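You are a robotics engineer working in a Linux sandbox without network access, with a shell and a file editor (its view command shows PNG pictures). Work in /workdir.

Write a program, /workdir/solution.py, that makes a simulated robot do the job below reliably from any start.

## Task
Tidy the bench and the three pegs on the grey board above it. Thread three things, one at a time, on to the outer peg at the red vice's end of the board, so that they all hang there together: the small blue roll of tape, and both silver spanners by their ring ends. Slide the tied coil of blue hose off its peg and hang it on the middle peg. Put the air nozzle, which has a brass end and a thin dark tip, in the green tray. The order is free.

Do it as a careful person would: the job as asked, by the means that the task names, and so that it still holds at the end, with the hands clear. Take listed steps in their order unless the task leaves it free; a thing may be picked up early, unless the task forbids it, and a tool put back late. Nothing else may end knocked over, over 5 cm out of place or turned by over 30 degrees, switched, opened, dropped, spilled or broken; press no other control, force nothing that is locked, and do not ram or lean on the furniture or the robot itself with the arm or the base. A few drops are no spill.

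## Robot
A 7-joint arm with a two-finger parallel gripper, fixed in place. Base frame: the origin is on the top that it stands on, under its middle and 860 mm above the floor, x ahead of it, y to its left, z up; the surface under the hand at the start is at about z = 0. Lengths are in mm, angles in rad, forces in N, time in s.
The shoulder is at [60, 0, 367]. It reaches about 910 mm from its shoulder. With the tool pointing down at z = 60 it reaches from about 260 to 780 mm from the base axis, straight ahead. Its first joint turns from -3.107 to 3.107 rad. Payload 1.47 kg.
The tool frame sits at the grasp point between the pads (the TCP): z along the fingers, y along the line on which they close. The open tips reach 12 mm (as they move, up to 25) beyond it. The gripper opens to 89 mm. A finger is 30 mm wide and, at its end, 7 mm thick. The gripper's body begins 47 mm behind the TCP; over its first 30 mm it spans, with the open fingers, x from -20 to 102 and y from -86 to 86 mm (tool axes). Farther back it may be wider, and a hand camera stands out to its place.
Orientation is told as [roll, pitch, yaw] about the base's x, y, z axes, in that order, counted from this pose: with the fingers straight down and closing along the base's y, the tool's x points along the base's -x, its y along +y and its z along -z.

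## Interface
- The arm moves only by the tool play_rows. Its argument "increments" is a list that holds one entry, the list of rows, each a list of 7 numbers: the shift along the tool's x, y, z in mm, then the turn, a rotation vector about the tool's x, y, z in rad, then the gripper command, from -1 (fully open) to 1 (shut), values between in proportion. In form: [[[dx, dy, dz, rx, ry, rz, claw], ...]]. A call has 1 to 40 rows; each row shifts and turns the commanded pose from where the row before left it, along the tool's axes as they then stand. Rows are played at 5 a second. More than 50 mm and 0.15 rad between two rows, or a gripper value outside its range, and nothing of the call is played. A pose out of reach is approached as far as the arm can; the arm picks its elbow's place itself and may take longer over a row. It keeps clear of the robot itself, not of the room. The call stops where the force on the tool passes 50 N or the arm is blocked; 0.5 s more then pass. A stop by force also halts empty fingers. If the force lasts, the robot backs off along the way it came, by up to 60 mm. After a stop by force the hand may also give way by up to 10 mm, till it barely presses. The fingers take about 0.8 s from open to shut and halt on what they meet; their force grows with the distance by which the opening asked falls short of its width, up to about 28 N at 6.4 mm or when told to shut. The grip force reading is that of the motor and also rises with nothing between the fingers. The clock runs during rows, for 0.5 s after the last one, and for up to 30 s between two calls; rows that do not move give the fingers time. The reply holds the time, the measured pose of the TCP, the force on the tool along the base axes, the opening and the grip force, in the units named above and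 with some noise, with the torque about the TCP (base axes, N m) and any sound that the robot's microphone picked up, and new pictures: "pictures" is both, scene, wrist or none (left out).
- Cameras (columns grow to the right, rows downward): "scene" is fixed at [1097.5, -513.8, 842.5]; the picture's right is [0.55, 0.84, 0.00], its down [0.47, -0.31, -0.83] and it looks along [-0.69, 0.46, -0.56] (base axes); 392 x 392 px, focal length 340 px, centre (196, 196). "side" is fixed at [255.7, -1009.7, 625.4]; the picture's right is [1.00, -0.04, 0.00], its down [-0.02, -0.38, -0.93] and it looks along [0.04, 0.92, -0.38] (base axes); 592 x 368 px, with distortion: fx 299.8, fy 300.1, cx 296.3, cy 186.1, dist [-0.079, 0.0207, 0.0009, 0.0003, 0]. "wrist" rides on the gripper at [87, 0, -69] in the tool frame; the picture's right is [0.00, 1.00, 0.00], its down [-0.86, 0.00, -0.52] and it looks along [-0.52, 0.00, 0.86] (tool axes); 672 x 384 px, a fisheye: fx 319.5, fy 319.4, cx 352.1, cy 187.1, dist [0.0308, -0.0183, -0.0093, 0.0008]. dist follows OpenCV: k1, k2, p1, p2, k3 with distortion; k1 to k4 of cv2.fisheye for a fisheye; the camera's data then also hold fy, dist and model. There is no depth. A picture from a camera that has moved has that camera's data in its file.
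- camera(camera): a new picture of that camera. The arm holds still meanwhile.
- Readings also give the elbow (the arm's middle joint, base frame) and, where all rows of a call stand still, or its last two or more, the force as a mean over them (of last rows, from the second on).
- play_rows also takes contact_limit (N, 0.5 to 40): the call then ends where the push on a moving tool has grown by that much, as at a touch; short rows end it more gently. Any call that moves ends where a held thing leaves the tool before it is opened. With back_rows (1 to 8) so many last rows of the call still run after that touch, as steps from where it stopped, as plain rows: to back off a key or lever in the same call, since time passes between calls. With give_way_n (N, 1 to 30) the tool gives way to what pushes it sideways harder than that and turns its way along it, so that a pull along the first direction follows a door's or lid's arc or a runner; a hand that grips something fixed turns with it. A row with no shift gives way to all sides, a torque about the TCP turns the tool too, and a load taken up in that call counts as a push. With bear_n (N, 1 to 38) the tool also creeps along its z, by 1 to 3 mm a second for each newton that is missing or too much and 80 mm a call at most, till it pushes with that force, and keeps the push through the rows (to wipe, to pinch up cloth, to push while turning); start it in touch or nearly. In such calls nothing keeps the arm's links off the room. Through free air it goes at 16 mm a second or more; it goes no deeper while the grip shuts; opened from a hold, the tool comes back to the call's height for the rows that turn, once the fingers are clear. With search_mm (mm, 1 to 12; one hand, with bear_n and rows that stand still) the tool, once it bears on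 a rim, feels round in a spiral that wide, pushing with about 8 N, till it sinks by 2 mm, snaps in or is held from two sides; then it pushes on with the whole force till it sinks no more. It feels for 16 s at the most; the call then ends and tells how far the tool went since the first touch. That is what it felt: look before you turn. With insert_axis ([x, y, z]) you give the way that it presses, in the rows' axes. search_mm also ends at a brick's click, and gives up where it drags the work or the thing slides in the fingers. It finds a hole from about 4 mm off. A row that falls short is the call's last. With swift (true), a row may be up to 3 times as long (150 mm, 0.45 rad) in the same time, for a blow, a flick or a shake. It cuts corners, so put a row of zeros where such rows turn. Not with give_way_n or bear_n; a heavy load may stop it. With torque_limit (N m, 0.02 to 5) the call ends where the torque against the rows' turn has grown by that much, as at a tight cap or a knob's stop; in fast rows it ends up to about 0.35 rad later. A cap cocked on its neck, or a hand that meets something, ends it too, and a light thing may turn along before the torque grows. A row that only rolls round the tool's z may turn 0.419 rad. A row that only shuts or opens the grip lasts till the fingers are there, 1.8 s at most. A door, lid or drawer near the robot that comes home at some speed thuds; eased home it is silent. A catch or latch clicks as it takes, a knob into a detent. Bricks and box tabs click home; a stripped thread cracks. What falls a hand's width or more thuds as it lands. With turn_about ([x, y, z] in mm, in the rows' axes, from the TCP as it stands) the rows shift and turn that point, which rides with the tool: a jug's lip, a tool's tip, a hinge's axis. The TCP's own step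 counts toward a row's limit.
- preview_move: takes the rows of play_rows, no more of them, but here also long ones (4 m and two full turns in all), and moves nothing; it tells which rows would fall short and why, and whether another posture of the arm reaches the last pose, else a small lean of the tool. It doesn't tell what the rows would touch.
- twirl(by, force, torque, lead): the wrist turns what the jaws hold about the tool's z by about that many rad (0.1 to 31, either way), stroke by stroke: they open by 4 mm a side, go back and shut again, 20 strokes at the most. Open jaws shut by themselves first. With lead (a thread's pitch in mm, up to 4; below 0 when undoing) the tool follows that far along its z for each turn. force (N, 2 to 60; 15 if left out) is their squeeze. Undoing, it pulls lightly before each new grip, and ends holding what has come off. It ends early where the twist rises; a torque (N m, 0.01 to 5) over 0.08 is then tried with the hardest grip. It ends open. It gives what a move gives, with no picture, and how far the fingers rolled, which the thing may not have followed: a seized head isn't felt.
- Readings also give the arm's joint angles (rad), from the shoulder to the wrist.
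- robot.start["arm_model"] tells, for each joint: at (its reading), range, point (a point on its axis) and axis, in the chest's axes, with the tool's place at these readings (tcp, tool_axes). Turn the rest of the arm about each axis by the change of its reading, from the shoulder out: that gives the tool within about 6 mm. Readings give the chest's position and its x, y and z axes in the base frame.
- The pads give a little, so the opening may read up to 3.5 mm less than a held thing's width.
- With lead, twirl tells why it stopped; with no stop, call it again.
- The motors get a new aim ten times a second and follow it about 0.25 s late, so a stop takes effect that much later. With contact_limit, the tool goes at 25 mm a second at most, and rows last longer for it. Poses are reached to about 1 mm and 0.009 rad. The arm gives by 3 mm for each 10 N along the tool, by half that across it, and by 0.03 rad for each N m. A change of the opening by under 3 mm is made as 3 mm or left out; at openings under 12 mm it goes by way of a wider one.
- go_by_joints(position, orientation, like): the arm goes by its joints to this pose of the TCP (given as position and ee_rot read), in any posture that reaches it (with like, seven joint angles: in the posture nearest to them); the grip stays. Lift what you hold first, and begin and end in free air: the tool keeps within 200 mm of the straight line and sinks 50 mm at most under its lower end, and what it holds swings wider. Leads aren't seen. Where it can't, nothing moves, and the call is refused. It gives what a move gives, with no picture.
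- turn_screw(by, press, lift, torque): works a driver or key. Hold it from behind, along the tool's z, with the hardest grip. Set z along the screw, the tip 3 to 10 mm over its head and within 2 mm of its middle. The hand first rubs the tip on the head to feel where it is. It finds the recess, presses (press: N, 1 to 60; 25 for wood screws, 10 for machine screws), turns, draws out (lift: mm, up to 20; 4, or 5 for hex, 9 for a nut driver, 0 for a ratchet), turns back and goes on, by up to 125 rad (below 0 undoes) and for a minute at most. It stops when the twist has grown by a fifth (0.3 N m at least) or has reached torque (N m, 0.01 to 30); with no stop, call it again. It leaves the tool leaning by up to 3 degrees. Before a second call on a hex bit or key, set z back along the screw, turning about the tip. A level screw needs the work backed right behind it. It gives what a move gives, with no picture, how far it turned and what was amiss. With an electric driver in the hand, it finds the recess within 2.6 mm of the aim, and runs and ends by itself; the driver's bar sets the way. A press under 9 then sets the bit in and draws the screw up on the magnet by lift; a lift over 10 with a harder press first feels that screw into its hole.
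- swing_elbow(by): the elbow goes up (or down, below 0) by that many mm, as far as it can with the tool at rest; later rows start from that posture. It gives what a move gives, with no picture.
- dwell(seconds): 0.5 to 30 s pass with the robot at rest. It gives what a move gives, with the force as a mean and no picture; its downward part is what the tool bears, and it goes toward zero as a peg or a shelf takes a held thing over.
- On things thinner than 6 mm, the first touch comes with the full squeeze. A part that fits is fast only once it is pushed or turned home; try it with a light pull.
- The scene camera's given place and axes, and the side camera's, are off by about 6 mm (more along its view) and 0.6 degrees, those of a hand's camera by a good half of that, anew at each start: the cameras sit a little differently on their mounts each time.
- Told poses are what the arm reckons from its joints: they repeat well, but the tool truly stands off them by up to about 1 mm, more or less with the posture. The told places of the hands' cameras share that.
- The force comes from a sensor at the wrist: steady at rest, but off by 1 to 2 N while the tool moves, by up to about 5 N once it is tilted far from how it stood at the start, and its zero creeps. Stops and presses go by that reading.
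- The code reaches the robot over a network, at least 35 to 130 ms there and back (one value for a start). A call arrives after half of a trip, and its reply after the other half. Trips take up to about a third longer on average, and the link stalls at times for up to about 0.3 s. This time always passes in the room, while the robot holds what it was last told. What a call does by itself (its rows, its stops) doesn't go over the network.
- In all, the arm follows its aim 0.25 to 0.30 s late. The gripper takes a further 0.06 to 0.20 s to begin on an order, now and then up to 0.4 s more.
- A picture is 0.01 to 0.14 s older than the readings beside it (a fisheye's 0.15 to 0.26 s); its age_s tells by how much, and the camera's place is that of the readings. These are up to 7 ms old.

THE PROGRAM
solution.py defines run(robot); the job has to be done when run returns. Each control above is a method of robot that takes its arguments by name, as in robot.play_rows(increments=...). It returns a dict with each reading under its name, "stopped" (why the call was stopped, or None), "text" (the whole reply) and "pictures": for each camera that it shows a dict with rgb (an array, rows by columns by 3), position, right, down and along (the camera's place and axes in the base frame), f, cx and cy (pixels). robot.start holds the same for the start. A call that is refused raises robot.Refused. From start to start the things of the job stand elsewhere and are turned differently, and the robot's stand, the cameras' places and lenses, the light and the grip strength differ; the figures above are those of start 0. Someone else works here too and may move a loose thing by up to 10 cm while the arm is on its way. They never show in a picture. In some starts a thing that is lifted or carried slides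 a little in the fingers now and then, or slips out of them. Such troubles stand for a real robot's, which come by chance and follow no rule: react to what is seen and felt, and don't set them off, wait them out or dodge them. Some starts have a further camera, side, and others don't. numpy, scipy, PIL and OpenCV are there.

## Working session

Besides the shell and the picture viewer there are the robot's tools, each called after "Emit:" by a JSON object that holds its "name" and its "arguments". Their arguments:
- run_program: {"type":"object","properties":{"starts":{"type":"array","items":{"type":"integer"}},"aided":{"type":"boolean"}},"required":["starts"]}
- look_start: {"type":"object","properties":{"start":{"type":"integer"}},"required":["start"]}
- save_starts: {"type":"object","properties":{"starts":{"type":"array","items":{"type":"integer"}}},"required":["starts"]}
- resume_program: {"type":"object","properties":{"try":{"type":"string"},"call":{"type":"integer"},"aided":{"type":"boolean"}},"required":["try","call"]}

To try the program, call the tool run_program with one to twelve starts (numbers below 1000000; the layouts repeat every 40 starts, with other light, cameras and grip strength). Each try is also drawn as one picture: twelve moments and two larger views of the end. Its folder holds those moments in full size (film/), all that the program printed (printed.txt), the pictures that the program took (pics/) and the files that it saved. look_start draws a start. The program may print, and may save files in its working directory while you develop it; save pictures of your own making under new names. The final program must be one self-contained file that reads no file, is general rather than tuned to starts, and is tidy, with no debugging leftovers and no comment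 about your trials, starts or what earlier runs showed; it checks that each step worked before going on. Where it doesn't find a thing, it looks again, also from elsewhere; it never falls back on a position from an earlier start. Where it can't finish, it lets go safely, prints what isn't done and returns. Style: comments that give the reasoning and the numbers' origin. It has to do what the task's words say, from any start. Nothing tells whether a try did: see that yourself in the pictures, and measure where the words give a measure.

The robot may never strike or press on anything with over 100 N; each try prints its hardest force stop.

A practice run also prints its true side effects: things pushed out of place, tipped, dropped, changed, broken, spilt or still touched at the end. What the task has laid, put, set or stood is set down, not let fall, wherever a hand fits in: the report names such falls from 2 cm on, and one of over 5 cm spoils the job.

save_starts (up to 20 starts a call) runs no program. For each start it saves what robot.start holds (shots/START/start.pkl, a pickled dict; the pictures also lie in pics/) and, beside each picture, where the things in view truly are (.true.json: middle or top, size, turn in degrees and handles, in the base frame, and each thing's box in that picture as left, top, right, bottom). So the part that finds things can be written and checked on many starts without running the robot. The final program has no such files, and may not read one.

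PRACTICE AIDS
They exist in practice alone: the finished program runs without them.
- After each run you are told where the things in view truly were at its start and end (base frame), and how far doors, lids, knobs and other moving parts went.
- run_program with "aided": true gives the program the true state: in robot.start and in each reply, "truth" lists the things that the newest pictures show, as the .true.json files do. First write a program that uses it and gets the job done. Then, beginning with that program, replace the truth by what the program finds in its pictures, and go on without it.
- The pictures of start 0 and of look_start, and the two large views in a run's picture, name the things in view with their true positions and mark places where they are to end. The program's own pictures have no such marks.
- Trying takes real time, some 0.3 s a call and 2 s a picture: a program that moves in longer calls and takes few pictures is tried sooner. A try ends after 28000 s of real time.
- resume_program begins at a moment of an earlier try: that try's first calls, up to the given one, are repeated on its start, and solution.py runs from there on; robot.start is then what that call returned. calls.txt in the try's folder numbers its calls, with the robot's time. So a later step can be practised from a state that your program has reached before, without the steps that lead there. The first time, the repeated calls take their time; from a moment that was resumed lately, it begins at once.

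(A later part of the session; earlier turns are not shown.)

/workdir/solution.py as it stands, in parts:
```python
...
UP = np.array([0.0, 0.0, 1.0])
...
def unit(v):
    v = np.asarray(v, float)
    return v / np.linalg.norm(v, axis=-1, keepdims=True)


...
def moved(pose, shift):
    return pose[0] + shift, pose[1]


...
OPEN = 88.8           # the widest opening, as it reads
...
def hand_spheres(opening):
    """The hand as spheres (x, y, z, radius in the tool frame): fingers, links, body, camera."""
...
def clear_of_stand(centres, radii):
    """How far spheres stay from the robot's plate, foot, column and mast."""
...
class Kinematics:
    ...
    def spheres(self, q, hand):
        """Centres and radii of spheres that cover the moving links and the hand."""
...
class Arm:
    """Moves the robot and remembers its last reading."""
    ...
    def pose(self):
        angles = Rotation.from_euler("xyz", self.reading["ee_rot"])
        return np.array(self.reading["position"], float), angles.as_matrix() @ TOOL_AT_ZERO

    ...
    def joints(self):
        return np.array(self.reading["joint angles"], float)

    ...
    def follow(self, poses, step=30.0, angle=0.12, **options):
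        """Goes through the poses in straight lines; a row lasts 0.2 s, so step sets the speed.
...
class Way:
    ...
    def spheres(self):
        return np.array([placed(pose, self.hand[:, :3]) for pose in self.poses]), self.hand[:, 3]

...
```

Emit:
{"name": "run_program", "arguments": {"starts": [1018,1019,1020,1021,1022,1023,1024,1025,1026,1027,1028,1029]}}

```text
start 1018: the program ran to its end; ended at 691 s after 376 calls; force stops 0; side effects: none; picture: runs/057_start1018/film.png
truly, at the start (base frame, mm): insulating tape middle [407.0, -4.0, 10.0], turned 163.0 degrees; right peg top [470.0, 580.0, 463.0], turned 0.0 degrees; spanner middle [280.0, 121.0, 4.0], turned -49.0 degrees; spanner middle [449.0, 153.0, 4.0], turned 93.0 degrees; tied hose coil middle [150.0, 582.0, 405.0], turned 0.0 degrees; middle peg top [310.0, 580.0, 463.0], turned 0.0 degrees; brass air nozzle middle [579.0, 314.0, 7.0], turned -67.0 degrees; green pass tray middle [648.0, -28.0, 15.0], turned -48.0 degrees
truly, at the end (base frame, mm): insulating tape middle [470.0, 571.0, 446.0], turned -179.0 degrees; right peg top [470.0, 580.0, 463.0], turned 0.0 degrees; spanner middle [471.0, 602.0, 380.0], turned -56.0 degrees; spanner middle [471.0, 589.0, 380.0], turned -54.0 degrees; tied hose coil middle [310.0, 593.0, 405.0], turned 0.0 degrees; middle peg top [310.0, 580.0, 463.0], turned 0.0 degrees; brass air nozzle middle [645.0, -24.0, 11.0], turned -89.0 degrees; green pass tray middle [648.0, -28.0, 15.0], turned -48.0 degrees; gauge plunger middle [340.0, 350.0, 125.0], slid to -0.0 (shut 0.0, open 40.0); throttle knob middle [110.0, 385.0, 41.0], turned to 90.0 degrees (shut -90.0, open 90.0)
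truly, parts that move: gauge plunger slides from 0 (shut) to 40 (open) mm: -0 at the start, -0 to -0 on the way, -0 at the end; hand valve lever turns from -20 (shut) to 20 (open) degrees: -20 at the start, -20 to -20 on the way, -20 at the end; vice jaw slides from 0 (shut) to 80 (open) mm: -0 at the start, -0 to -0 on the way, -0 at the end; red air valve lever turns from 90 (shut) to 0 (open) degrees: 0 at the start, 0 to 0 on the way, 0 at the end; test cylinder rod slides from 0 (shut) to 60 (open) mm: 0 at the start, 0 to 0 on the way, 0 at the end; throttle knob turns from -90 (shut) to 90 (open) degrees: 90 at the start, 90 to 90 on the way, 90 at the end; vice screw bar turns from 0 (shut) to 200 (open) degrees: -0 at the start, -0 to -0 on the way, -0 at the end; blue release sleeve slides from 0 (shut) to 5 (open) mm: -0 at the start, -0 to -0 on the way, -0 at the end
 387.1   ! take(spanner ) Failed('the fingers stand 0 mm apart, so they have not got the spanner')
 690.9  END views 53 cpu 100

start 1019: the program ran to its end; ended at 790 s after 452 calls; force stops 0; side effects: none; picture: runs/057_start1019/film.png
truly, at the start (base frame, mm): insulating tape middle [318.0, -50.0, 10.0], turned 15.0 degrees; right peg top [520.0, 580.0, 463.0], turned 0.0 degrees; spanner middle [238.0, 89.0, 4.0], turned 88.0 degrees; spanner middle [490.0, 215.0, 4.0], turned 168.0 degrees; tied hose coil middle [200.0, 582.0, 405.0], turned 0.0 degrees; middle peg top [360.0, 580.0, 463.0], turned 0.0 degrees; brass air nozzle middle [624.0, 81.0, 7.0], turned -143.0 degrees; green pass tray middle [704.0, -45.0, 15.0], turned 94.0 degrees
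truly, at the end (base frame, mm): insulating tape middle [521.0, 572.0, 446.0], turned 180.0 degrees; right peg top [520.0, 580.0, 463.0], turned 0.0 degrees; spanner middle [521.0, 601.0, 380.0], turned -58.0 degrees; spanner middle [521.0, 589.0, 380.0], turned -65.0 degrees; tied hose coil middle [359.0, 592.0, 405.0], turned 0.0 degrees; middle peg top [360.0, 580.0, 463.0], turned 0.0 degrees; brass air nozzle middle [698.0, -47.0, 11.0], turned -127.0 degrees; green pass tray middle [704.0, -45.0, 15.0], turned 94.0 degrees; gauge plunger middle [390.0, 350.0, 125.0], slid to -0.0 (shut 0.0, open 40.0); throttle knob middle [160.0, 385.0, 41.0], turned to 90.0 degrees (shut -90.0, open 90.0)
truly, parts that move: gauge plunger slides from 0 (shut) to 40 (open) mm: -0 at the start, -0 to -0 on the way, -0 at the end; hand valve lever turns from -20 (shut) to 20 (open) degrees: -20 at the start, -20 to -20 on the way, -20 at the end; vice jaw slides from 0 (shut) to 80 (open) mm: -0 at the start, -0 to -0 on the way, -0 at the end; red air valve lever turns from 90 (shut) to 0 (open) degrees: 0 at the start, 0 to 0 on the way, 0 at the end; test cylinder rod slides from 0 (shut) to 60 (open) mm: 0 at the start, 0 to 0 on the way, 0 at the end; throttle knob turns from -90 (shut) to 90 (open) degrees: 90 at the start, 90 to 90 on the way, 90 at the end; blue release sleeve slides from 0 (shut) to 5 (open) mm: -0 at the start, -0 to -0 on the way, -0 at the end; vice screw bar turns from 0 (shut) to 200 (open) degrees: -0 at the start, -0 to -0 on the way, -0 at the end
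 536.8   ! take(tape ) Failed('the fingers stand 0 mm apart, so they have not got the tape')
 789.5  END views 54 cpu 91

start 1020: the program ran to its end; ended at 707 s after 401 calls; force stops 0; side effects: none; picture: runs/057_start1020/film.png
truly, at the start (base frame, mm): insulating tape middle [300.0, -8.0, 10.0], turned -111.0 degrees; right peg top [470.0, 580.0, 463.0], turned 0.0 degrees; spanner middle [185.0, 76.0, 4.0], turned -85.0 degrees; spanner middle [395.0, 181.0, 4.0], turned -99.0 degrees; tied hose coil middle [150.0, 582.0, 405.0], turned 0.0 degrees; middle peg top [310.0, 580.0, 463.0], turned 0.0 degrees; brass air nozzle middle [525.0, 230.0, 7.0], turned 46.0 degrees; green pass tray middle [581.0, -9.0, 15.0], turned 3.0 degrees
truly, at the end (base frame, mm): insulating tape middle [470.0, 572.0, 446.0], turned -175.0 degrees; right peg top [470.0, 580.0, 463.0], turned 0.0 degrees; spanner middle [471.0, 602.0, 380.0], turned -53.0 degrees; spanner middle [470.0, 587.0, 380.0], turned -69.0 degrees; tied hose coil middle [309.0, 592.0, 405.0], turned 0.0 degrees; middle peg top [310.0, 580.0, 463.0], turned 0.0 degrees; brass air nozzle middle [579.0, -8.0, 11.0], turned 46.0 degrees; green pass tray middle [581.0, -9.0, 15.0], turned 3.0 degrees; gauge plunger middle [340.0, 350.0, 125.0], slid to -0.0 (shut 0.0, open 40.0); throttle knob middle [110.0, 385.0, 41.0], turned to 90.0 degrees (shut -90.0, open 90.0)
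truly, parts that move: gauge plunger slides from 0 (shut) to 40 (open) mm: -0 at the start, -0 to -0 on the way, -0 at the end; hand valve lever turns from -20 (shut) to 20 (open) degrees: -20 at the start, -20 to -20 on the way, -20 at the end; vice jaw slides from 0 (shut) to 80 (open) mm: -0 at the start, -0 to -0 on the way, -0 at the end; red air valve lever turns from 90 (shut) to 0 (open) degrees: 0 at the start, 0 to 0 on the way, 0 at the end; test cylinder rod slides from 0 (shut) to 60 (open) mm: 0 at the start, 0 to 0 on the way, 0 at the end; throttle knob turns from -90 (shut) to 90 (open) degrees: 90 at the start, 90 to 90 on the way, 90 at the end; vice screw bar turns from 0 (shut) to 200 (open) degrees: -0 at the start, -0 to -0 on the way, -0 at the end
 706.5  END views 52 cpu 77

start 1021: the program ran to its end; ended at 1271 s after 644 calls; force stops 0; side effects: spanner on the floor; picture: runs/057_start1021/film.png
truly, at the start (base frame, mm): insulating tape middle [434.0, 14.0, 10.0], turned -71.0 degrees; right peg top [570.0, 580.0, 463.0], turned 0.0 degrees; spanner middle [244.0, 107.0, 4.0], turned -168.0 degrees; spanner middle [471.0, 207.0, 4.0], turned -65.0 degrees; tied hose coil middle [250.0, 582.0, 405.0], turned 0.0 degrees; middle peg top [410.0, 580.0, 463.0], turned 0.0 degrees; brass air nozzle middle [662.0, 286.0, 7.0], turned -143.0 degrees; green pass tray middle [629.0, 7.0, 15.0], turned 21.0 degrees
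truly, at the end (base frame, mm): insulating tape middle [570.0, 581.0, 446.0], turned 0.0 degrees; right peg top [570.0, 580.0, 463.0], turned 0.0 degrees; spanner middle [430.0, 906.0, -856.0], turned -61.0 degrees; spanner middle [570.0, 601.0, 380.0], turned -82.0 degrees; tied hose coil middle [410.0, 595.0, 405.0], turned 0.0 degrees; middle peg top [410.0, 580.0, 463.0], turned 0.0 degrees; brass air nozzle middle [631.0, 5.0, 11.0], turned 158.0 degrees; green pass tray middle [629.0, 7.0, 15.0], turned 21.0 degrees; hand valve lever middle [113.0, 387.0, 94.0], turned to -20.0 degrees (shut -20.0, open 20.0); red air valve lever middle [-50.0, 512.0, 195.0], turned to 0.0 degrees (shut 90.0, open 0.0); air hose coupler middle [5.0, 380.0, 61.0], turned 0.0 degrees; blue release sleeve middle [5.0, 380.0, 58.0], slid to -0.0 (shut 0.0, open 5.0); blue air hose middle [-47.0, 399.0, 52.0]; flat screwdriver middle [150.0, 290.0, 15.0], turned 3.0 degrees; socket screw middle [3.0, 247.0, 5.0], turned -33.0 degrees; throttle knob middle [210.0, 385.0, 41.0], turned to 90.0 degrees (shut -90.0, open 90.0)
truly, parts that move: gauge plunger slides from 0 (shut) to 40 (open) mm: -0 at the start, -0 to -0 on the way, -0 at the end; hand valve lever turns from -20 (shut) to 20 (open) degrees: -20 at the start, -20 to -20 on the way, -20 at the end; vice jaw slides from 0 (shut) to 80 (open) mm: -0 at the start, -0 to -0 on the way, -0 at the end; vice screw bar turns from 0 (shut) to 200 (open) degrees: -0 at the start, -0 to -0 on the way, -0 at the end; red air valve lever turns from 90 (shut) to 0 (open) degrees: 0 at the start, 0 to 0 on the way, 0 at the end; test cylinder rod slides from 0 (shut) to 60 (open) mm: 0 at the start, 0 to 0 on the way, 0 at the end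; throttle knob turns from -90 (shut) to 90 (open) degrees: 90 at the start, 90 to 90 on the way, 90 at the end; blue release sleeve slides from 0 (shut) to 5 (open) mm: -0 at the start, -0 to -0 on the way, -0 at the end
 282.0   ! take(spanner ) Failed('the fingers stand 0 mm apart, so they have not got the spanner')
 460.4    ! begin() Failed('the held thing left the tool; the commanded pose is now the measured one')
1078.1   ! take(spanner ) Missing('no spanner is to be seen on the bench')
1078.1  ! hang(spanner 2) Missing('no spanner is to be seen on the bench')
1270.5   ! take(spanner ) Missing('no spanner is to be seen on the bench')
1270.5  ! hang(spanner 2) Missing('no spanner is to be seen on the bench')
Not done: both spanners on the peg (no spanner is to be seen on the bench)
1270.5  END views 93 cpu 377

start 1022: the program ran to its end; ended at 1150 s after 620 calls; force stops 0; side effects: none; picture: runs/057_start1022/film.png
truly, at the start (base frame, mm): insulating tape middle [323.0, 6.0, 10.0], turned 166.0 degrees; right peg top [470.0, 580.0, 463.0], turned 0.0 degrees; spanner middle [221.0, 107.0, 4.0], turned 175.0 degrees; spanner middle [386.0, 184.0, 4.0], turned 94.0 degrees; tied hose coil middle [150.0, 582.0, 405.0], turned 0.0 degrees; middle peg top [310.0, 580.0, 463.0], turned 0.0 degrees; brass air nozzle middle [564.0, 490.0, 7.0], turned 164.0 degrees; green pass tray middle [585.0, -24.0, 15.0], turned -145.0 degrees
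truly, at the end (base frame, mm): insulating tape middle [470.0, 572.0, 449.0], turned 163.0 degrees; right peg top [470.0, 580.0, 463.0], turned 0.0 degrees; spanner middle [471.0, 601.0, 380.0], turned -58.0 degrees; spanner middle [469.0, 586.0, 380.0], turned 158.0 degrees; tied hose coil middle [310.0, 591.0, 405.0], turned -3.0 degrees; middle peg top [310.0, 580.0, 463.0], turned 0.0 degrees; brass air nozzle middle [585.0, -17.0, 11.0], turned 75.0 degrees; green pass tray middle [585.0, -25.0, 15.0], turned -145.0 degrees; gauge plunger middle [340.0, 350.0, 125.0], slid to -0.0 (shut 0.0, open 40.0); throttle knob middle [110.0, 385.0, 41.0], turned to 90.0 degrees (shut -90.0, open 90.0)
truly, parts that move: gauge plunger slides from 0 (shut) to 40 (open) mm: -0 at the start, -0 to -0 on the way, -0 at the end; hand valve lever turns from -20 (shut) to 20 (open) degrees: -20 at the start, -20 to -20 on the way, -20 at the end; vice jaw slides from 0 (shut) to 80 (open) mm: -0 at the start, -0 to -0 on the way, -0 at the end; red air valve lever turns from 90 (shut) to 0 (open) degrees: 0 at the start, 0 to 0 on the way, 0 at the end; test cylinder rod slides from 0 (shut) to 60 (open) mm: 0 at the start, 0 to 0 on the way, 0 at the end; throttle knob turns from -90 (shut) to 90 (open) degrees: 90 at the start, 90 to 90 on the way, 90 at the end; vice screw bar turns from 0 (shut) to 200 (open) degrees: -0 at the start, -0 to -0 on the way, -0 at the end
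 334.8   ! thread(52.50) Failed('the spanner has slipped out of the fingers')
 507.3   ! thread(52.50) Failed('the spanner has slipped out of the fingers')
 585.8   ! take(spanner ) Failed('stopped in row 7: the held thing left the tool; the commanded pose is now the measured one')
 793.6    ! begin() Failed('the held thing left the tool; the commanded pose is now the measured one')
 867.3   ! thread(39.50) Failed('the spanner has slipped out of the fingers')
 988.7   ! take(tape ) Failed('stopped in row 11: the held thing left the tool; the commanded pose is now the measured one')
1149.9  END views 77 cpu 175

start 1023: the program ran to its end; ended at 621 s after 358 calls; force stops 0; side effects: none; picture: runs/057_start1023/film.png
truly, at the start (base frame, mm): insulating tape middle [396.0, -53.0, 10.0], turned -20.0 degrees; right peg top [570.0, 580.0, 463.0], turned 0.0 degrees; spanner middle [268.0, -9.0, 4.0], turned 78.0 degrees; spanner middle [556.0, 30.0, 4.0], turned 98.0 degrees; tied hose coil middle [250.0, 582.0, 405.0], turned 0.0 degrees; middle peg top [410.0, 580.0, 463.0], turned 0.0 degrees; brass air nozzle middle [607.0, 435.0, 7.0], turned 128.0 degrees; green pass tray middle [786.0, -82.0, 15.0], turned -38.0 degrees
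truly, at the end (base frame, mm): insulating tape middle [570.0, 572.0, 446.0], turned 2.0 degrees; right peg top [570.0, 580.0, 463.0], turned 0.0 degrees; spanner middle [571.0, 601.0, 380.0], turned -61.0 degrees; spanner middle [571.0, 587.0, 380.0], turned -59.0 degrees; tied hose coil middle [409.0, 593.0, 405.0], turned 0.0 degrees; middle peg top [410.0, 580.0, 463.0], turned 0.0 degrees; brass air nozzle middle [782.0, -83.0, 11.0], turned 101.0 degrees; green pass tray middle [779.0, -83.0, 15.0], turned -35.0 degrees; gauge plunger middle [440.0, 350.0, 125.0], slid to -0.0 (shut 0.0, open 40.0); throttle knob middle [210.0, 385.0, 41.0], turned to 90.0 degrees (shut -90.0, open 90.0)
truly, parts that move: gauge plunger slides from 0 (shut) to 40 (open) mm: -0 at the start, -0 to -0 on the way, -0 at the end; hand valve lever turns from -20 (shut) to 20 (open) degrees: -20 at the start, -20 to -20 on the way, -20 at the end; vice jaw slides from 0 (shut) to 80 (open) mm: -0 at the start, -0 to -0 on the way, -0 at the end; red air valve lever turns from 90 (shut) to 0 (open) degrees: 0 at the start, 0 to 0 on the way, 0 at the end; test cylinder rod slides from 0 (shut) to 60 (open) mm: 0 at the start, 0 to 0 on the way, 0 at the end; throttle knob turns from -90 (shut) to 90 (open) degrees: 90 at the start, 90 to 90 on the way, 90 at the end; vice screw bar turns from 0 (shut) to 200 (open) degrees: -0 at the start, -0 to -0 on the way, -0 at the end
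 620.7  END views 49 cpu 72

start 1024: the program ran to its end; ended at 984 s after 498 calls; force stops 0; side effects: none; picture: runs/057_start1024/film.png
truly, at the start (base frame, mm): insulating tape middle [196.0, -340.0, 10.0], turned -137.0 degrees; right peg top [742.0, 78.0, 463.0], turned -45.0 degrees; spanner middle [186.0, -125.0, 4.0], turned 32.0 degrees; spanner middle [437.0, -199.0, 4.0], turned -90.0 degrees; tied hose coil middle [518.0, 306.0, 405.0], turned -45.0 degrees; middle peg top [629.0, 191.0, 463.0], turned -45.0 degrees; brass air nozzle middle [771.0, -105.0, 7.0], turned 34.0 degrees; green pass tray middle [424.0, -459.0, 15.0], turned -3.0 degrees
truly, at the end (base frame, mm): insulating tape middle [736.0, 71.0, 446.0], turned -46.0 degrees; right peg top [742.0, 78.0, 463.0], turned -45.0 degrees; spanner middle [759.0, 94.0, 380.0], turned -108.0 degrees; spanner middle [745.0, 83.0, 380.0], turned 176.0 degrees; tied hose coil middle [640.0, 203.0, 405.0], turned -49.0 degrees; middle peg top [629.0, 191.0, 463.0], turned -45.0 degrees; brass air nozzle middle [421.0, -457.0, 11.0], turned 40.0 degrees; green pass tray middle [425.0, -460.0, 15.0], turned -3.0 degrees; gauge plunger middle [488.0, 7.0, 125.0], slid to -0.0 (shut 0.0, open 40.0); throttle knob middle [350.0, 195.0, 41.0], turned to 90.0 degrees (shut -90.0, open 90.0)
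truly, parts that move: gauge plunger slides from 0 (shut) to 40 (open) mm: -0 at the start, -0 to -0 on the way, -0 at the end; hand valve lever turns from -20 (shut) to 20 (open) degrees: -20 at the start, -20 to -20 on the way, -20 at the end; vice jaw slides from 0 (shut) to 80 (open) mm: -0 at the start, -0 to -0 on the way, 0 at the end; vice screw bar turns from 0 (shut) to 200 (open) degrees: -0 at the start, -0 to -0 on the way, 0 at the end; red air valve lever turns from 90 (shut) to 0 (open) degrees: 0 at the start, 0 to 0 on the way, 0 at the end; test cylinder rod slides from 0 (shut) to 60 (open) mm: 0 at the start, 0 to 0 on the way, 0 at the end; throttle knob turns from -90 (shut) to 90 (open) degrees: 90 at the start, 90 to 90 on the way, 90 at the end
 240.8   ! take(nozzle ) Failed('the fingers stand 0 mm apart, so they have not got the nozzle')
 488.5   ! thread(52.50) Failed('stopped in row 8: the held thing left the tool; the commanded pose is now the measured one')
 984.5  END views 68 cpu 144

start 1025: the program ran to its end; ended at 719 s after 408 calls; force stops 0; side effects: none; picture: runs/057_start1025/film.png
truly, at the start (base frame, mm): insulating tape middle [343.0, -84.0, 10.0], turned 162.0 degrees; right peg top [520.0, 580.0, 463.0], turned 0.0 degrees; spanner middle [205.0, 127.0, 4.0], turned -144.0 degrees; spanner middle [393.0, 215.0, 4.0], turned -36.0 degrees; tied hose coil middle [200.0, 582.0, 405.0], turned 0.0 degrees; middle peg top [360.0, 580.0, 463.0], turned 0.0 degrees; brass air nozzle middle [544.0, 512.0, 7.0], turned 48.0 degrees; green pass tray middle [749.0, 28.0, 15.0], turned -65.0 degrees
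truly, at the end (base frame, mm): insulating tape middle [520.0, 572.0, 446.0], turned -180.0 degrees; right peg top [520.0, 580.0, 463.0], turned 0.0 degrees; spanner middle [522.0, 588.0, 380.0], turned -40.0 degrees; spanner middle [521.0, 604.0, 380.0], turned -47.0 degrees; tied hose coil middle [360.0, 597.0, 405.0], turned 0.0 degrees; middle peg top [360.0, 580.0, 463.0], turned 0.0 degrees; brass air nozzle middle [746.0, 29.0, 11.0], turned 68.0 degrees; green pass tray middle [743.0, 30.0, 15.0], turned -67.0 degrees; gauge plunger middle [390.0, 350.0, 125.0], slid to -0.0 (shut 0.0, open 40.0); throttle knob middle [160.0, 385.0, 41.0], turned to 90.0 degrees (shut -90.0, open 90.0)
truly, parts that move: red air valve lever turns from 90 (shut) to 0 (open) degrees: 0 at the start, 0 to 0 on the way, 0 at the end; gauge plunger slides from 0 (shut) to 40 (open) mm: -0 at the start, -0 to -0 on the way, -0 at the end; hand valve lever turns from -20 (shut) to 20 (open) degrees: -20 at the start, -20 to -20 on the way, -20 at the end; vice jaw slides from 0 (shut) to 80 (open) mm: -0 at the start, -0 to -0 on the way, -0 at the end; vice screw bar turns from 0 (shut) to 200 (open) degrees: -0 at the start, -0 to -0 on the way, -0 at the end; test cylinder rod slides from 0 (shut) to 60 (open) mm: 0 at the start, 0 to 0 on the way, 0 at the end; throttle knob turns from -90 (shut) to 90 (open) degrees: 90 at the start, 90 to 90 on the way, 90 at the end; blue release sleeve slides from 0 (shut) to 5 (open) mm: -0 at the start, -0 to -0 on the way, -0 at the end
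 718.8  END views 52 cpu 91

start 1026: the program ran to its end; ended at 694 s after 392 calls; force stops 0; side effects: none; picture: runs/057_start1026/film.png
truly, at the start (base frame, mm): insulating tape middle [211.0, -93.0, 10.0], turned -162.0 degrees; right peg top [742.0, 78.0, 463.0], turned -45.0 degrees; spanner middle [250.0, -23.0, 4.0], turned -45.0 degrees; spanner middle [429.0, -143.0, 4.0], turned 121.0 degrees; tied hose coil middle [518.0, 306.0, 405.0], turned -45.0 degrees; middle peg top [629.0, 191.0, 463.0], turned -45.0 degrees; brass air nozzle middle [355.0, -180.0, 7.0], turned -62.0 degrees; green pass tray middle [133.0, -206.0, 15.0], turned -7.0 degrees
truly, at the end (base frame, mm): insulating tape middle [738.0, 74.0, 446.0], turned -42.0 degrees; right peg top [742.0, 78.0, 463.0], turned -45.0 degrees; spanner middle [750.0, 85.0, 380.0], turned -120.0 degrees; spanner middle [760.0, 95.0, 380.0], turned -105.0 degrees; tied hose coil middle [640.0, 203.0, 405.0], turned -45.0 degrees; middle peg top [629.0, 191.0, 463.0], turned -45.0 degrees; brass air nozzle middle [132.0, -206.0, 11.0], turned 27.0 degrees; green pass tray middle [133.0, -207.0, 15.0], turned -7.0 degrees; gauge plunger middle [488.0, 7.0, 125.0], slid to -0.0 (shut 0.0, open 40.0); throttle knob middle [350.0, 195.0, 41.0], turned to 90.0 degrees (shut -90.0, open 90.0)
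truly, parts that move: gauge plunger slides from 0 (shut) to 40 (open) mm: -0 at the start, -0 to -0 on the way, -0 at the end; hand valve lever turns from -20 (shut) to 20 (open) degrees: -20 at the start, -20 to -20 on the way, -20 at the end; vice jaw slides from 0 (shut) to 80 (open) mm: -0 at the start, -0 to -0 on the way, -0 at the end; red air valve lever turns from 90 (shut) to 0 (open) degrees: 0 at the start, 0 to 0 on the way, 0 at the end; test cylinder rod slides from 0 (shut) to 60 (open) mm: 0 at the start, 0 to 0 on the way, 0 at the end; throttle knob turns from -90 (shut) to 90 (open) degrees: 90 at the start, 90 to 90 on the way, 90 at the end; vice screw bar turns from 0 (shut) to 200 (open) degrees: -0 at the start, -0 to -0 on the way, -0 at the end; blue release sleeve slides from 0 (shut) to 5 (open) mm: -0 at the start, -0 to -0 on the way, -0 at the end
 694.2  END views 47 cpu 72

start 1027: the program ran to its end; ended at 558 s after 351 calls; force stops 0; side effects: none; picture: runs/057_start1027/film.png
truly, at the start (base frame, mm): insulating tape middle [281.0, 178.0, 10.0], turned 144.0 degrees; right peg top [502.0, -318.0, 463.0], turned -135.0 degrees; spanner middle [431.0, 205.0, 4.0], turned 89.0 degrees; spanner middle [310.0, -10.0, 4.0], turned 92.0 degrees; tied hose coil middle [730.0, -94.0, 405.0], turned -135.0 degrees; middle peg top [615.0, -205.0, 463.0], turned -135.0 degrees; brass air nozzle middle [431.0, -185.0, 7.0], turned 5.0 degrees; green pass tray middle [189.0, 88.0, 15.0], turned -46.0 degrees
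truly, at the end (base frame, mm): insulating tape middle [281.0, 178.0, 10.0], turned 144.0 degrees; right peg top [502.0, -318.0, 463.0], turned -135.0 degrees; spanner middle [431.0, 205.0, 4.0], turned 89.0 degrees; spanner middle [310.0, -10.0, 4.0], turned 92.0 degrees; tied hose coil middle [618.0, -207.0, 405.0], turned -139.0 degrees; middle peg top [615.0, -205.0, 463.0], turned -135.0 degrees; brass air nozzle middle [191.0, 88.0, 11.0], turned 95.0 degrees; green pass tray middle [193.0, 88.0, 15.0], turned -44.0 degrees; steel setting disc middle [445.0, 50.0, 5.0], turned -135.0 degrees; gauge plunger middle [431.0, -64.0, 125.0], slid to -0.0 (shut 0.0, open 40.0); blue rag middle [74.0, -208.0, 3.0], its own corners [[67.0, -131.0, 1.0], [62.0, -134.0, 3.0], [64.0, -136.0, 5.0], [70.0, -134.0, 6.0]], 27% lying open; hex key middle [537.0, 311.0, 3.0], turned -127.0 degrees; flat screwdriver middle [594.0, 184.0, 15.0], turned -132.0 degrees; throttle knob middle [619.0, 74.0, 41.0], turned to 90.0 degrees (shut -90.0, open 90.0)
truly, parts that move: gauge plunger slides from 0 (shut) to 40 (open) mm: -0 at the start, -0 to -0 on the way, -0 at the end; hand valve lever turns from -20 (shut) to 20 (open) degrees: -20 at the start, -20 to -20 on the way, -20 at the end; vice jaw slides from 0 (shut) to 80 (open) mm: -0 at the start, -0 to -0 on the way, -0 at the end; throttle knob turns from -90 (shut) to 90 (open) degrees: 90 at the start, 90 to 90 on the way, 90 at the end; test cylinder rod slides from 0 (shut) to 60 (open) mm: 0 at the start, 0 to 0 on the way, 0 at the end; red air valve lever turns from 90 (shut) to 0 (open) degrees: 0 at the start, 0 to 0 on the way, 0 at the end; blue release sleeve slides from 0 (shut) to 5 (open) mm: -0 at the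 start, -0 to -0 on the way, -0 at the end; vice screw bar turns from 0 (shut) to 200 (open) degrees: -0 at the start, -0 to -0 on the way, -0 at the end
 one")
 557.6  ! recover() Failed("stopped in row 1: the arm was blocked (arm near the robot's body); the commanded pose is now the measured one")
Not done: the coil on the middle peg (stopped in row 1: the arm was blocked (arm near the robot's body); the commanded pose is now the measured one)
Not done: the nozzle in the tray (stopped in row 1: the arm was blocked (arm near the robot's body); the commanded pose is now the measured one)
Not done: a spanner on the peg (stopped in row 1: the arm was blocked (arm near the robot's body); the commanded pose is now the measured one)
Not done: both spanners on the peg (stopped in row 1: the arm was blocked (arm near the robot's body); the commanded pose is now the measured one)
Not done: the tape on the peg (stopped in row 1: the arm was blocked (arm near the robot's body); the commanded pose is now the measured one)
 557.6  END views 36 cpu 97

start 1028: the program ran to its end; ended at 1189 s after 611 calls; force stops 0; side effects: none; picture: runs/057_start1028/film.png
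truly, at the start (base frame, mm): insulating tape middle [297.0, 19.0, 10.0], turned 126.0 degrees; right peg top [420.0, 580.0, 463.0], turned 0.0 degrees; spanner middle [173.0, 162.0, 4.0], turned 82.0 degrees; spanner middle [471.0, 96.0, 4.0], turned 6.0 degrees; tied hose coil middle [100.0, 582.0, 405.0], turned 0.0 degrees; middle peg top [260.0, 580.0, 463.0], turned 0.0 degrees; brass air nozzle middle [354.0, 468.0, 7.0], turned -3.0 degrees; green pass tray middle [536.0, -64.0, 15.0], turned -128.0 degrees
truly, at the end (base frame, mm): insulating tape middle [420.0, 568.0, 447.0], turned 179.0 degrees; right peg top [420.0, 580.0, 463.0], turned 0.0 degrees; spanner middle [421.0, 602.0, 380.0], turned -54.0 degrees; spanner middle [419.0, 588.0, 380.0], turned -124.0 degrees; tied hose coil middle [260.0, 588.0, 405.0], turned 0.0 degrees; middle peg top [260.0, 580.0, 463.0], turned 0.0 degrees; brass air nozzle middle [538.0, -74.0, 11.0], turned -87.0 degrees; green pass tray middle [536.0, -64.0, 15.0], turned -128.0 degrees; gauge plunger middle [290.0, 350.0, 125.0], slid to -0.0 (shut 0.0, open 40.0); vice jaw middle [710.0, 470.0, 70.0], slid to -0.0 (shut 0.0, open 80.0); vice screw bar middle [785.0, 470.0, 46.0], turned to -0.0 degrees (shut 0.0, open 200.0)
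truly, parts that move: gauge plunger slides from 0 (shut) to 40 (open) mm: -0 at the start, -0 to -0 on the way, -0 at the end; hand valve lever turns from -20 (shut) to 20 (open) degrees: -20 at the start, -20 to -20 on the way, -20 at the end; vice jaw slides from 0 (shut) to 80 (open) mm: -0 at the start, -0 to -0 on the way, -0 at the end; vice screw bar turns from 0 (shut) to 200 (open) degrees: -0 at the start, -0 to -0 on the way, -0 at the end; red air valve lever turns from 90 (shut) to 0 (open) degrees: 0 at the start, 0 to 0 on the way, 0 at the end; test cylinder rod slides from 0 (shut) to 60 (open) mm: 0 at the start, 0 to 0 on the way, 0 at the end; throttle knob turns from -90 (shut) to 90 (open) degrees: 90 at the start, 90 to 90 on the way, 90 at the end; blue release sleeve slides from 0 (shut) to 5 (open) mm: -0 at the start, -0 to -0 on the way, -0 at the end
 336.3    ! begin() Failed('the held thing left the tool; the commanded pose is now the measured one')
 421.0    ! begin() Failed('the held thing left the tool; the commanded pose is now the measured one')
 766.8   ! thread(39.50) Failed('the spanner has slipped out of the fingers')
 979.1   ! take(tape ) Failed('the fingers stand 28 mm apart, so they have not got the tape')
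1189.3  END views 77 cpu 204

start 1029: the program ran to its end; ended at 689 s after 370 calls; force stops 0; side effects: none; picture: runs/057_start1029/film.png
truly, at the start (base frame, mm): insulating tape middle [338.0, -63.0, 10.0], turned -148.0 degrees; right peg top [570.0, 580.0, 463.0], turned 0.0 degrees; spanner middle [325.0, 76.0, 4.0], turned -121.0 degrees; spanner middle [512.0, 164.0, 4.0], turned 155.0 degrees; tied hose coil middle [250.0, 582.0, 405.0], turned 0.0 degrees; middle peg top [410.0, 580.0, 463.0], turned 0.0 degrees; brass air nozzle middle [811.0, 301.0, 7.0], turned -33.0 degrees; green pass tray middle [602.0, -56.0, 15.0], turned 27.0 degrees
truly, at the end (base frame, mm): insulating tape middle [571.0, 572.0, 446.0], turned -2.0 degrees; right peg top [570.0, 580.0, 463.0], turned 0.0 degrees; spanner middle [571.0, 602.0, 380.0], turned -54.0 degrees; spanner middle [572.0, 590.0, 380.0], turned -38.0 degrees; tied hose coil middle [410.0, 592.0, 405.0], turned 0.0 degrees; middle peg top [410.0, 580.0, 463.0], turned 0.0 degrees; brass air nozzle middle [603.0, -58.0, 11.0], turned -112.0 degrees; green pass tray middle [602.0, -57.0, 15.0], turned 27.0 degrees; gauge plunger middle [440.0, 350.0, 125.0], slid to -0.0 (shut 0.0, open 40.0); throttle knob middle [210.0, 385.0, 41.0], turned to 90.0 degrees (shut -90.0, open 90.0)
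truly, parts that move: gauge plunger slides from 0 (shut) to 40 (open) mm: -0 at the start, -0 to -0 on the way, -0 at the end; hand valve lever turns from -20 (shut) to 20 (open) degrees: -20 at the start, -20 to -20 on the way, -20 at the end; vice jaw slides from 0 (shut) to 80 (open) mm: -0 at the start, -0 to -0 on the way, -0 at the end; vice screw bar turns from 0 (shut) to 200 (open) degrees: -0 at the start, -0 to -0 on the way, -0 at the end; throttle knob turns from -90 (shut) to 90 (open) degrees: 90 at the start, 90 to 90 on the way, 90 at the end; test cylinder rod slides from 0 (shut) to 60 (open) mm: 0 at the start, 0 to 0 on the way, 0 at the end; red air valve lever turns from 90 (shut) to 0 (open) degrees: 0 at the start, 0 to 0 on the way, 0 at the end; blue release sleeve slides from 0 (shut) to 5 (open) mm: -0 at the start, -0 to -0 on the way, -0 at the end
 689.3  END views 51 cpu 99
```

```bash
cd /workdir; grep -n -m1 'arm was blocked' runs/057_start1027/log.txt | cut -c1-20; n=$(grep -n -m1 'arm was blocked' runs/057_start1027/log.txt | cut -d: -f1); sed -n "$((n-16)),$((n+16))p" runs/057_start1027/log.txt | cut -c1-330; echo ======; n=$(grep -n -m1 'left the tool' runs/057_start1021/log.txt | cut -d: -f1); sed -n "$((n-12)),$((n+7))p" runs/057_start1021/log.txt | cut -c1-220; echo =====; grep -hE 'LETGO|HEARD' runs/057_*/log.txt | cut -c1-110
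```

```text
43: 424.6   stop: st
 333.1  > tidy_nozzle()
 333.1   > take(nozzle )
 361.8    begin() = Way(0.3 cr0.0 end=[ 405.1 -247.3   26.3] z=[   0.    0. -100.] x-110 n=3) 
 362.6    spot nozzle 0.96 [ 405.1 -247.3]/-110 -> 0.96 [ 405.5 -246.4]/-110
 375.4    spot nozzle 0.96 [ 405.5 -246.4]/-110 -> 0.99 [ 404.4 -245.9]/-110
 381.4     stop: stopped in row 8: the force on the tool changed by as much as was aske F [0.1 0.  0.7] at [ 405.  -245.8   24.8]
 381.4    settle([[ 404.4 -245.9   26.3]/-110] 1.53) = 0.07 
 388.7    grip nozzle True w 12.0 f 28.3 moved [-0.   0.3 -0. ] [-0.   0.   1.9]
 392.7    carry dq 0.9 risk mean 0.10 max 0.15 zmax 422
 399.8    carry dq 0.7 risk mean 0.14 max 0.28 zmax 422
 404.1   begin() = Way(1.0 cr0.3 end=[193.3  89.5  28.6] z=[-26.  -1. -97.] x-90 n=3) 
 405.0   spot tray 0.80 [188.3  89.4]/134 -> 0.84 [189.6  88. ]/134
 415.3   spot tray 0.84 [189.6  88. ]/134 -> 0.84 [188.8  88.3]/134
 417.0   grip nozzle True w 12.0 f 27.6 moved [-0.2 -0.5 -0. ] [ 0.  -0.  -2.8]
 422.1    stop: stopped in row 7: the force on the tool changed by as much as was aske F [-0.2 -0.2  1.4] at [193.4  88.7  31. ]
 422.1   settle([[193.3  88.3  28.7]/-87]) = 2.31 
 424.6   stop: stopped in row 4: the arm was blocked (arm near the robot's body); the F [ 0.2 -0.4  0. ] at [193.3  88.6  51.5]
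 424.6   BLOCK q [-0.07, 0.11, 0.58, 3.08, 0.28, 0.21, 1.74] plan [0.14, 0.28, 0.35, 3.05, 0.27, 0.07, 1.79] board [437, 438, 367, 347, 338, 404, 401, 403, 388, 372, 374, 414, 375, 384, 398] near [444, 441, 372, 350, 342, 409, 405, 406, 393, 385, 401, 440, 404, 432, 460] clutter [229, 252, 206, 185, 173, 229, 235, 240, 230, 220,
 424.6  ! tidy_nozzle() Failed("stopped in row 4: the arm was blocked (arm near the robot's body); the commanded pose is now the measured one")
 424.6  > recover()
 427.0   stop: stopped in row 2: the arm was blocked (arm near the robot's body); the F [ 0.1 -0.4  0.5] at [193.   88.7  57.5]
 427.0   BLOCK q [-0.1, 0.06, 0.65, 3.09, 0.37, 0.26, 1.7] plan [0.14, 0.28, 0.35, 3.05, 0.27, 0.07, 1.79] board [445, 451, 380, 360, 352, 418, 412, 412, 395, 379, 378, 417, 375, 384, 397] near [453, 454, 385, 363, 356, 423, 416, 414, 399, 390, 403, 441, 402, 430, 457] clutter [230, 252, 206, 198, 185, 242, 246, 249, 237, 226, 2
 427.0  ! recover() Failed("stopped in row 2: the arm was blocked (arm near the robot's body); the commanded pose is now the measured one")
 427.0  > recover()
 429.3   stop: stopped in row 1: the arm was blocked (arm near the robot's body); the F [-0.1 -0.2  0. ] at [193.1  88.8  57.5]
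 429.3   BLOCK q [-0.1, 0.06, 0.65, 3.09, 0.37, 0.26, 1.7] plan [0.14, 0.28, 0.35, 3.05, 0.27, 0.07, 1.79] board [445, 451, 380, 360, 352, 418, 412, 412, 395, 379, 378, 417, 375, 384, 397] near [453, 454, 385, 363, 356, 423, 416, 414, 399, 390, 403, 441, 402, 430, 457] clutter [230, 252, 206, 198, 185, 242, 246, 249, 237, 226, 2
 429.3  ! recover() Failed("stopped in row 1: the arm was blocked (arm near the robot's body); the commanded pose is now the measured one")
 429.3  > recover()
 431.6   stop: stopped in row 1: the arm was blocked (arm near the robot's body); the F [ 0.1 -0.2 -0.1] at [193.1  88.8  57.4]
 431.6   BLOCK q [-0.1, 0.06, 0.65, 3.09, 0.36, 0.26, 1.7] plan [0.14, 0.28, 0.35, 3.05, 0.27, 0.07, 1.79] board [445, 451, 380, 360, 352, 418, 412, 412, 395, 378, 378, 417, 375, 384, 397] near [453, 454, 385, 363, 356, 423, 416, 414, 399, 389, 403, 441, 402, 430, 457] clutter [230, 252, 206, 198, 185, 242, 246, 249, 237, 226, 2
 431.6  ! recover() Failed("stopped in row 1: the arm was blocked (arm near the robot's body); the commanded pose is now the measured one")
 431.6  > recover()
 433.9   stop: stopped in row 1: the arm was blocked (arm near the robot's body); the F [ 0.2 -0.2 -0.2] at [193.1  88.8  57.4]
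======
 365.6    round [244.  107.7   0. ] {'spanner': ['0.89 [205.8  66.4]/12', '0.89 [468.  208.8]/115'], 'tape': ['0.89 [433.3  14.5]/0'], 'nozzle': ['0.93 [631.8   5.9]/-22'], 'tray': ['0.85 [629.2   7.3]/21']}
 394.2    begin() = Way(1.4 cr0.0 end=[226.1  70.6  29.3] z=[-25.  -5. -97.] x12 n=5) 
 395.0    spot spanner 0.89 [205.8  66.4]/12 -> 0.89 [205.7  67.2]/11
 410.0    spot spanner 0.89 [205.7  67.2]/11 -> 0.77 [204.1  65.5]/11
 419.7     stop: stopped in row 8: the force on the tool changed by as much as was aske F [0.4 0.3 1. ] at [225.2  69.1  28.2]
 419.7    settle([[301.1  70.2  54.4]/11 [231.1  70.8  54.4]/11 [224.5  69.5  29.3]/11] 0.97) = -0.12 
 429.3    fit_ring() = [0.88 [-9.6  1.  33.1]/0] 
 429.3    grip spanner True w 13.1 f 28.0 moved [ 2.9  1.  -0.6] [ 0. -1.  0.]
 433.4   > thread(52.50)
 433.4     carry dq 2.9 risk mean 0.05 max 0.08 zmax 732
 450.8     carry dq 1.8 risk mean 0.05 max 0.08 zmax 700
 460.4     HEARD thud
 460.4    ! begin() Failed('the held thing left the tool; the commanded pose is now the measured one')
 460.4   ! thread(52.50) Failed('the held thing left the tool; the commanded pose is now the measured one')
 460.4  ! hang(spanner 1) Failed('the held thing left the tool; the commanded pose is now the measured one')
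 460.4  > recover()
 461.2   HEARD thud, thud, thud
 461.2   LETGO spanner w 0.0 at [585.  326.3 464.5] z [  7.   97.6 -20.8]
 494.3   round [585.  326.3 464.4] {'spanner': ['0.94 [468.4 208.9]/116'], 'tape': ['0.89 [433.3  14.5]/0'], 'nozzle': ['0.93 [631.8   5.9]/-22'], 'tray': ['0.85 [629.2   7.3]/21']}
 494.3  > hang(spanner 1)
=====
 460.4     HEARD thud
 461.2   HEARD thud, thud, thud
 461.2   LETGO spanner w 0.0 at [585.  326.3 464.5] z [  7.   97.6 -20.8]
 363.2    LETGO spanner w 6.0 at [497.2 142.1  24.4] z [  -1.3    1.1 -100. ]
 508.2   LETGO spanner w 0.0 at [470.5 500.5 421.6] z [ -0.2  94.6 -32.3]
 511.5   HEARD thud
 586.6   LETGO spanner w 0.0 at [485.5 357.8 190.8] z [  1.9  -5.3 -99.8]
 793.6     HEARD thud
 794.4   LETGO spanner w 0.0 at [494.3 203.1 392.7] z [-21.4  75.1 -62.5]
 868.3   LETGO spanner w 0.0 at [469.9 501.5 423.6] z [  0.3  93.4 -35.7]
 988.7    HEARD thud
 989.7   LETGO tape w 0.0 at [322.6   6.1 251.3] z [ 11.2   0.3 -99.4]
 488.5    HEARD thud
 489.3   LETGO spanner w 0.0 at [646.1 -15.9 442.9] z [68.4 68.5 24.9]
 314.7    HEARD thud
 315.6   LETGO nozzle w 0.0 at [ 377.4 -189.5  227.4] z [ 17.1   1.8 -98.5]
 336.3     HEARD thud, thud
 337.1   LETGO spanner w 0.0 at [429.2 180.5 347.5] z [-28.7  43.6 -85.3]
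 421.0     HEARD thud
 421.9   LETGO spanner w 0.0 at [466.2 178.1 456.1] z [  4.4  92.7 -37.2]
 796.8    LETGO spanner w 4.8 at [433.5 333.7  24.6] z [  -0.6    0.8 -100. ]
```

View /workdir/runs/057_start1027/film.png

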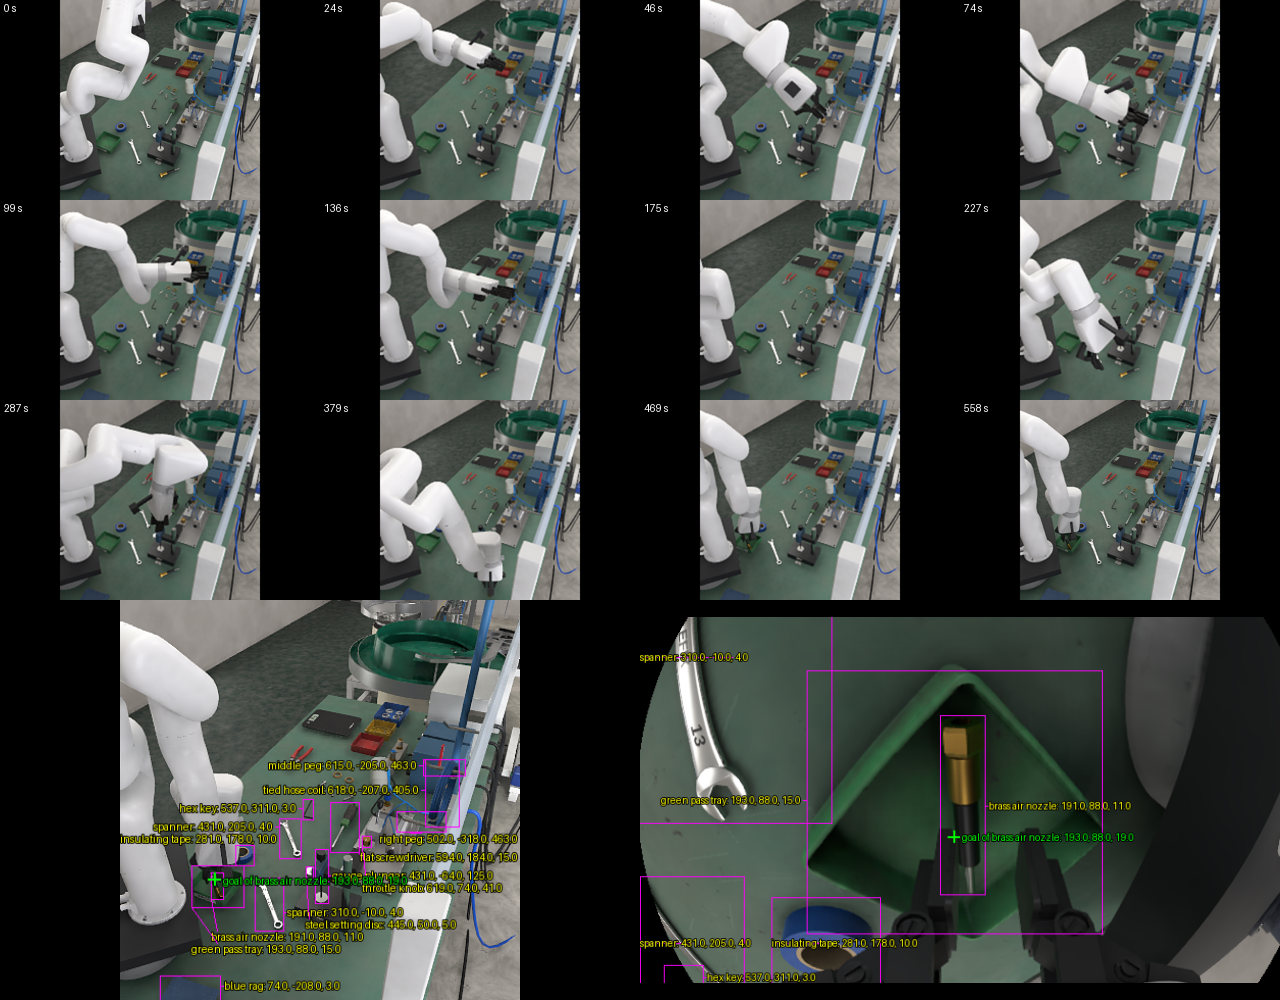

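```bash
cd /workdir && grep -E ' 42[0-9]\.[0-9] s' runs/057_start1027/calls.txt; grep -l "near the robot" runs/0[2-5]*/log.txt; cat > dev/stuck.py <<'EOF'

def run(robot):
    P=builtins.print; arm=Arm(robot); arm.claw=1-2*25/OPEN; m=arm.model
    def gaps():
        c,r=m.spheres(arm.joints,hand_spheres(25)); c=c[0]
        d=np.linalg.norm(c[:,None]-c[None],axis=-1)-r[:,None]-r
        a=d[11:,:4]; b=d[15:,:10]; s=clear_of_stand(c[4:],r[4:])
        return 'sh %.0f@%d up %.0f@%s stand %.0f@%d'%(a.min(),11+a.min(1).argmin(),b.min(),(15+int(b.min(1).argmin()),int(b.min(0).argmin())),s.min(),4+s.argmin())
    def say(t,st=None): P(t,arm.pose[0],arm.joints.round(2).tolist(),np.array(arm.reading['elbow']),gaps(),(st or arm.reading['stopped'] or '')[:60])
    say('start'); home=arm.pose
    out=unit((home[0]-m.shoulder)*[1,1,0])
    for by in (60,-60,-60):
        try: arm.reading=robot.swing_elbow(by=by); say('elbow %d'%by)
        except robot.Refused as e: P('refused',str(e)[:150])
        st=arm.follow([moved(home,60*UP)],step=8,contact_limit=15); say(' up',st)
        st=arm.follow([home],step=8,contact_limit=15); say(' back',st)
    st=arm.follow([moved(home,25*out+10*UP)],step=8,contact_limit=15); say('out',st)
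    st=arm.follow([moved(home,25*out+260*UP)],step=8,contact_limit=15); say(' up',st)
EOF
cat src/*.py dev/hook.py dev/stuck.py > solution.py
```

```text
230 420.2 s play_rows
231 422.1 s play_rows
232 423.4 s play_rows
233 424.6 s play_rows
234 425.8 s play_rows
235 427.0 s play_rows
236 428.2 s play_rows
237 429.3 s play_rows
runs/057_start1027/log.txt
```

Emit:
{"name": "resume_program", "arguments": {"try": "057_start1027", "call": 237}}

```text
start 1027: the program crashed; ended at 431 s after 2 calls; force stops 0; side effects: none; picture: runs/058_start1027/film.png
truly, at the start (base frame, mm): insulating tape middle [281.0, 178.0, 10.0], turned 144.0 degrees; right peg top [502.0, -318.0, 463.0], turned -135.0 degrees; spanner middle [431.0, 205.0, 4.0], turned 89.0 degrees; spanner middle [310.0, -10.0, 4.0], turned 92.0 degrees; tied hose coil middle [730.0, -94.0, 405.0], turned -135.0 degrees; middle peg top [615.0, -205.0, 463.0], turned -135.0 degrees; brass air nozzle middle [431.0, -185.0, 7.0], turned 5.0 degrees; green pass tray middle [189.0, 88.0, 15.0], turned -46.0 degrees
truly, at the end (base frame, mm): insulating tape middle [281.0, 178.0, 10.0], turned 144.0 degrees; right peg top [502.0, -318.0, 463.0], turned -135.0 degrees; spanner middle [431.0, 205.0, 4.0], turned 89.0 degrees; spanner middle [310.0, -10.0, 4.0], turned 92.0 degrees; tied hose coil middle [618.0, -207.0, 405.0], turned -139.0 degrees; middle peg top [615.0, -205.0, 463.0], turned -135.0 degrees; brass air nozzle middle [191.0, 88.0, 11.0], turned 95.0 degrees; green pass tray middle [193.0, 88.0, 15.0], turned -44.0 degrees; steel setting disc middle [445.0, 50.0, 5.0], turned -135.0 degrees; gauge plunger middle [431.0, -64.0, 125.0], slid to -0.0 (shut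 0.0, open 40.0); blue rag middle [74.0, -208.0, 3.0], its own corners [[67.0, -131.0, 1.0], [62.0, -134.0, 3.0], [64.0, -136.0, 5.0], [70.0, -134.0, 6.0]], 27% lying open; hex key middle [537.0, 311.0, 3.0], turned -127.0 degrees; flat screwdriver middle [594.0, 184.0, 15.0], turned -132.0 degrees; throttle knob middle [619.0, 74.0, 41.0], turned to 90.0 degrees (shut -90.0, open 90.0)
truly, parts that move: gauge plunger slides from 0 (shut) to 40 (open) mm: -0 at the start, -0 to -0 on the way, -0 at the end; hand valve lever turns from -20 (shut) to 20 (open) degrees: -20 at the start, -20 to -20 on the way, -20 at the end; vice jaw slides from 0 (shut) to 80 (open) mm: -0 at the start, -0 to -0 on the way, -0 at the end; throttle knob turns from -90 (shut) to 90 (open) degrees: 90 at the start, 90 to 90 on the way, 90 at the end; test cylinder rod slides from 0 (shut) to 60 (open) mm: 0 at the start, 0 to 0 on the way, 0 at the end; red air valve lever turns from 90 (shut) to 0 (open) degrees: 0 at the start, 0 to 0 on the way, 0 at the end; blue release sleeve slides from 0 (shut) to 5 (open) mm: -0 at the start, -0 to -0 on the way, -0 at the end; vice screw bar turns from 0 (shut) to 200 (open) degrees: -0 at the start, -0 to -0 on the way, -0 at the end
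start [193.2  88.8  57.7] [-0.1, 0.06, 0.65, 3.09, 0.37, 0.26, 1.7] [122.2  25.  656.8] sh 26@11 up 40@(15, 0) stand 6@50 stopped in row 1: the arm was blocked (arm near the robot's 
elbow 60 [193.2  88.8  57.7] [-0.1, 0.06, 0.65, 3.09, 0.37, 0.26, 1.7] [122.2  25.  656.8] sh 26@11 up 40@(15, 0) stand 6@50 
Traceback (most recent call last):
  File "solution.py", line 2193, in run
    st=arm.follow([moved(home,60*UP)],step=8,contact_limit=15); say(' up',st)
  File "solution.py", line 297, in follow
    stopped = self.play([[*map(float, a[1].T @ (b[0] - a[0])), *map(float, turn_between(a[1], b[1])), self.claw]
  File "solution.py", line 2108, in play
    if r and 'blocked' in r and _J[0].board:
                                ^^^^^^^^^^^
AttributeError: 'NoneType' object has no attribute 'board'
```

```bash
cd /workdir && python3 - <<'EOF'
s=open('dev/stuck.py').read().replace('builtins.print','print')
i=s.index('    for by in'); j=s.index("    st=arm.follow([moved(home,25*out+10")
s=s[:i]+'''    np.set_printoptions(suppress=True,precision=1)
    for by in (-60,):
        try: arm.reading=robot.swing_elbow(by=by); say('elbow %d'%by)
        except robot.Refused as e: P('refused',str(e)[:150])
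        st=arm.follow([moved(home,60*UP)],step=8,contact_limit=15); say(' up',st)
        st=arm.follow([home],step=8,contact_limit=15); say(' back',st)
    for d in (2,4,6,9,12):
        st=arm.follow([moved(home,np.array([d,0,0]))],step=8,contact_limit=15); say('out %d'%d,st)
        st=arm.follow([moved(home,np.array([d,0,80]))],step=8,contact_limit=15); say(' up',st)
        if not st: break
'''
open('dev/stuck.py','w').write(s)
EOF
cat src/*.py dev/stuck.py > solution.py
```

```text
(no output)
```

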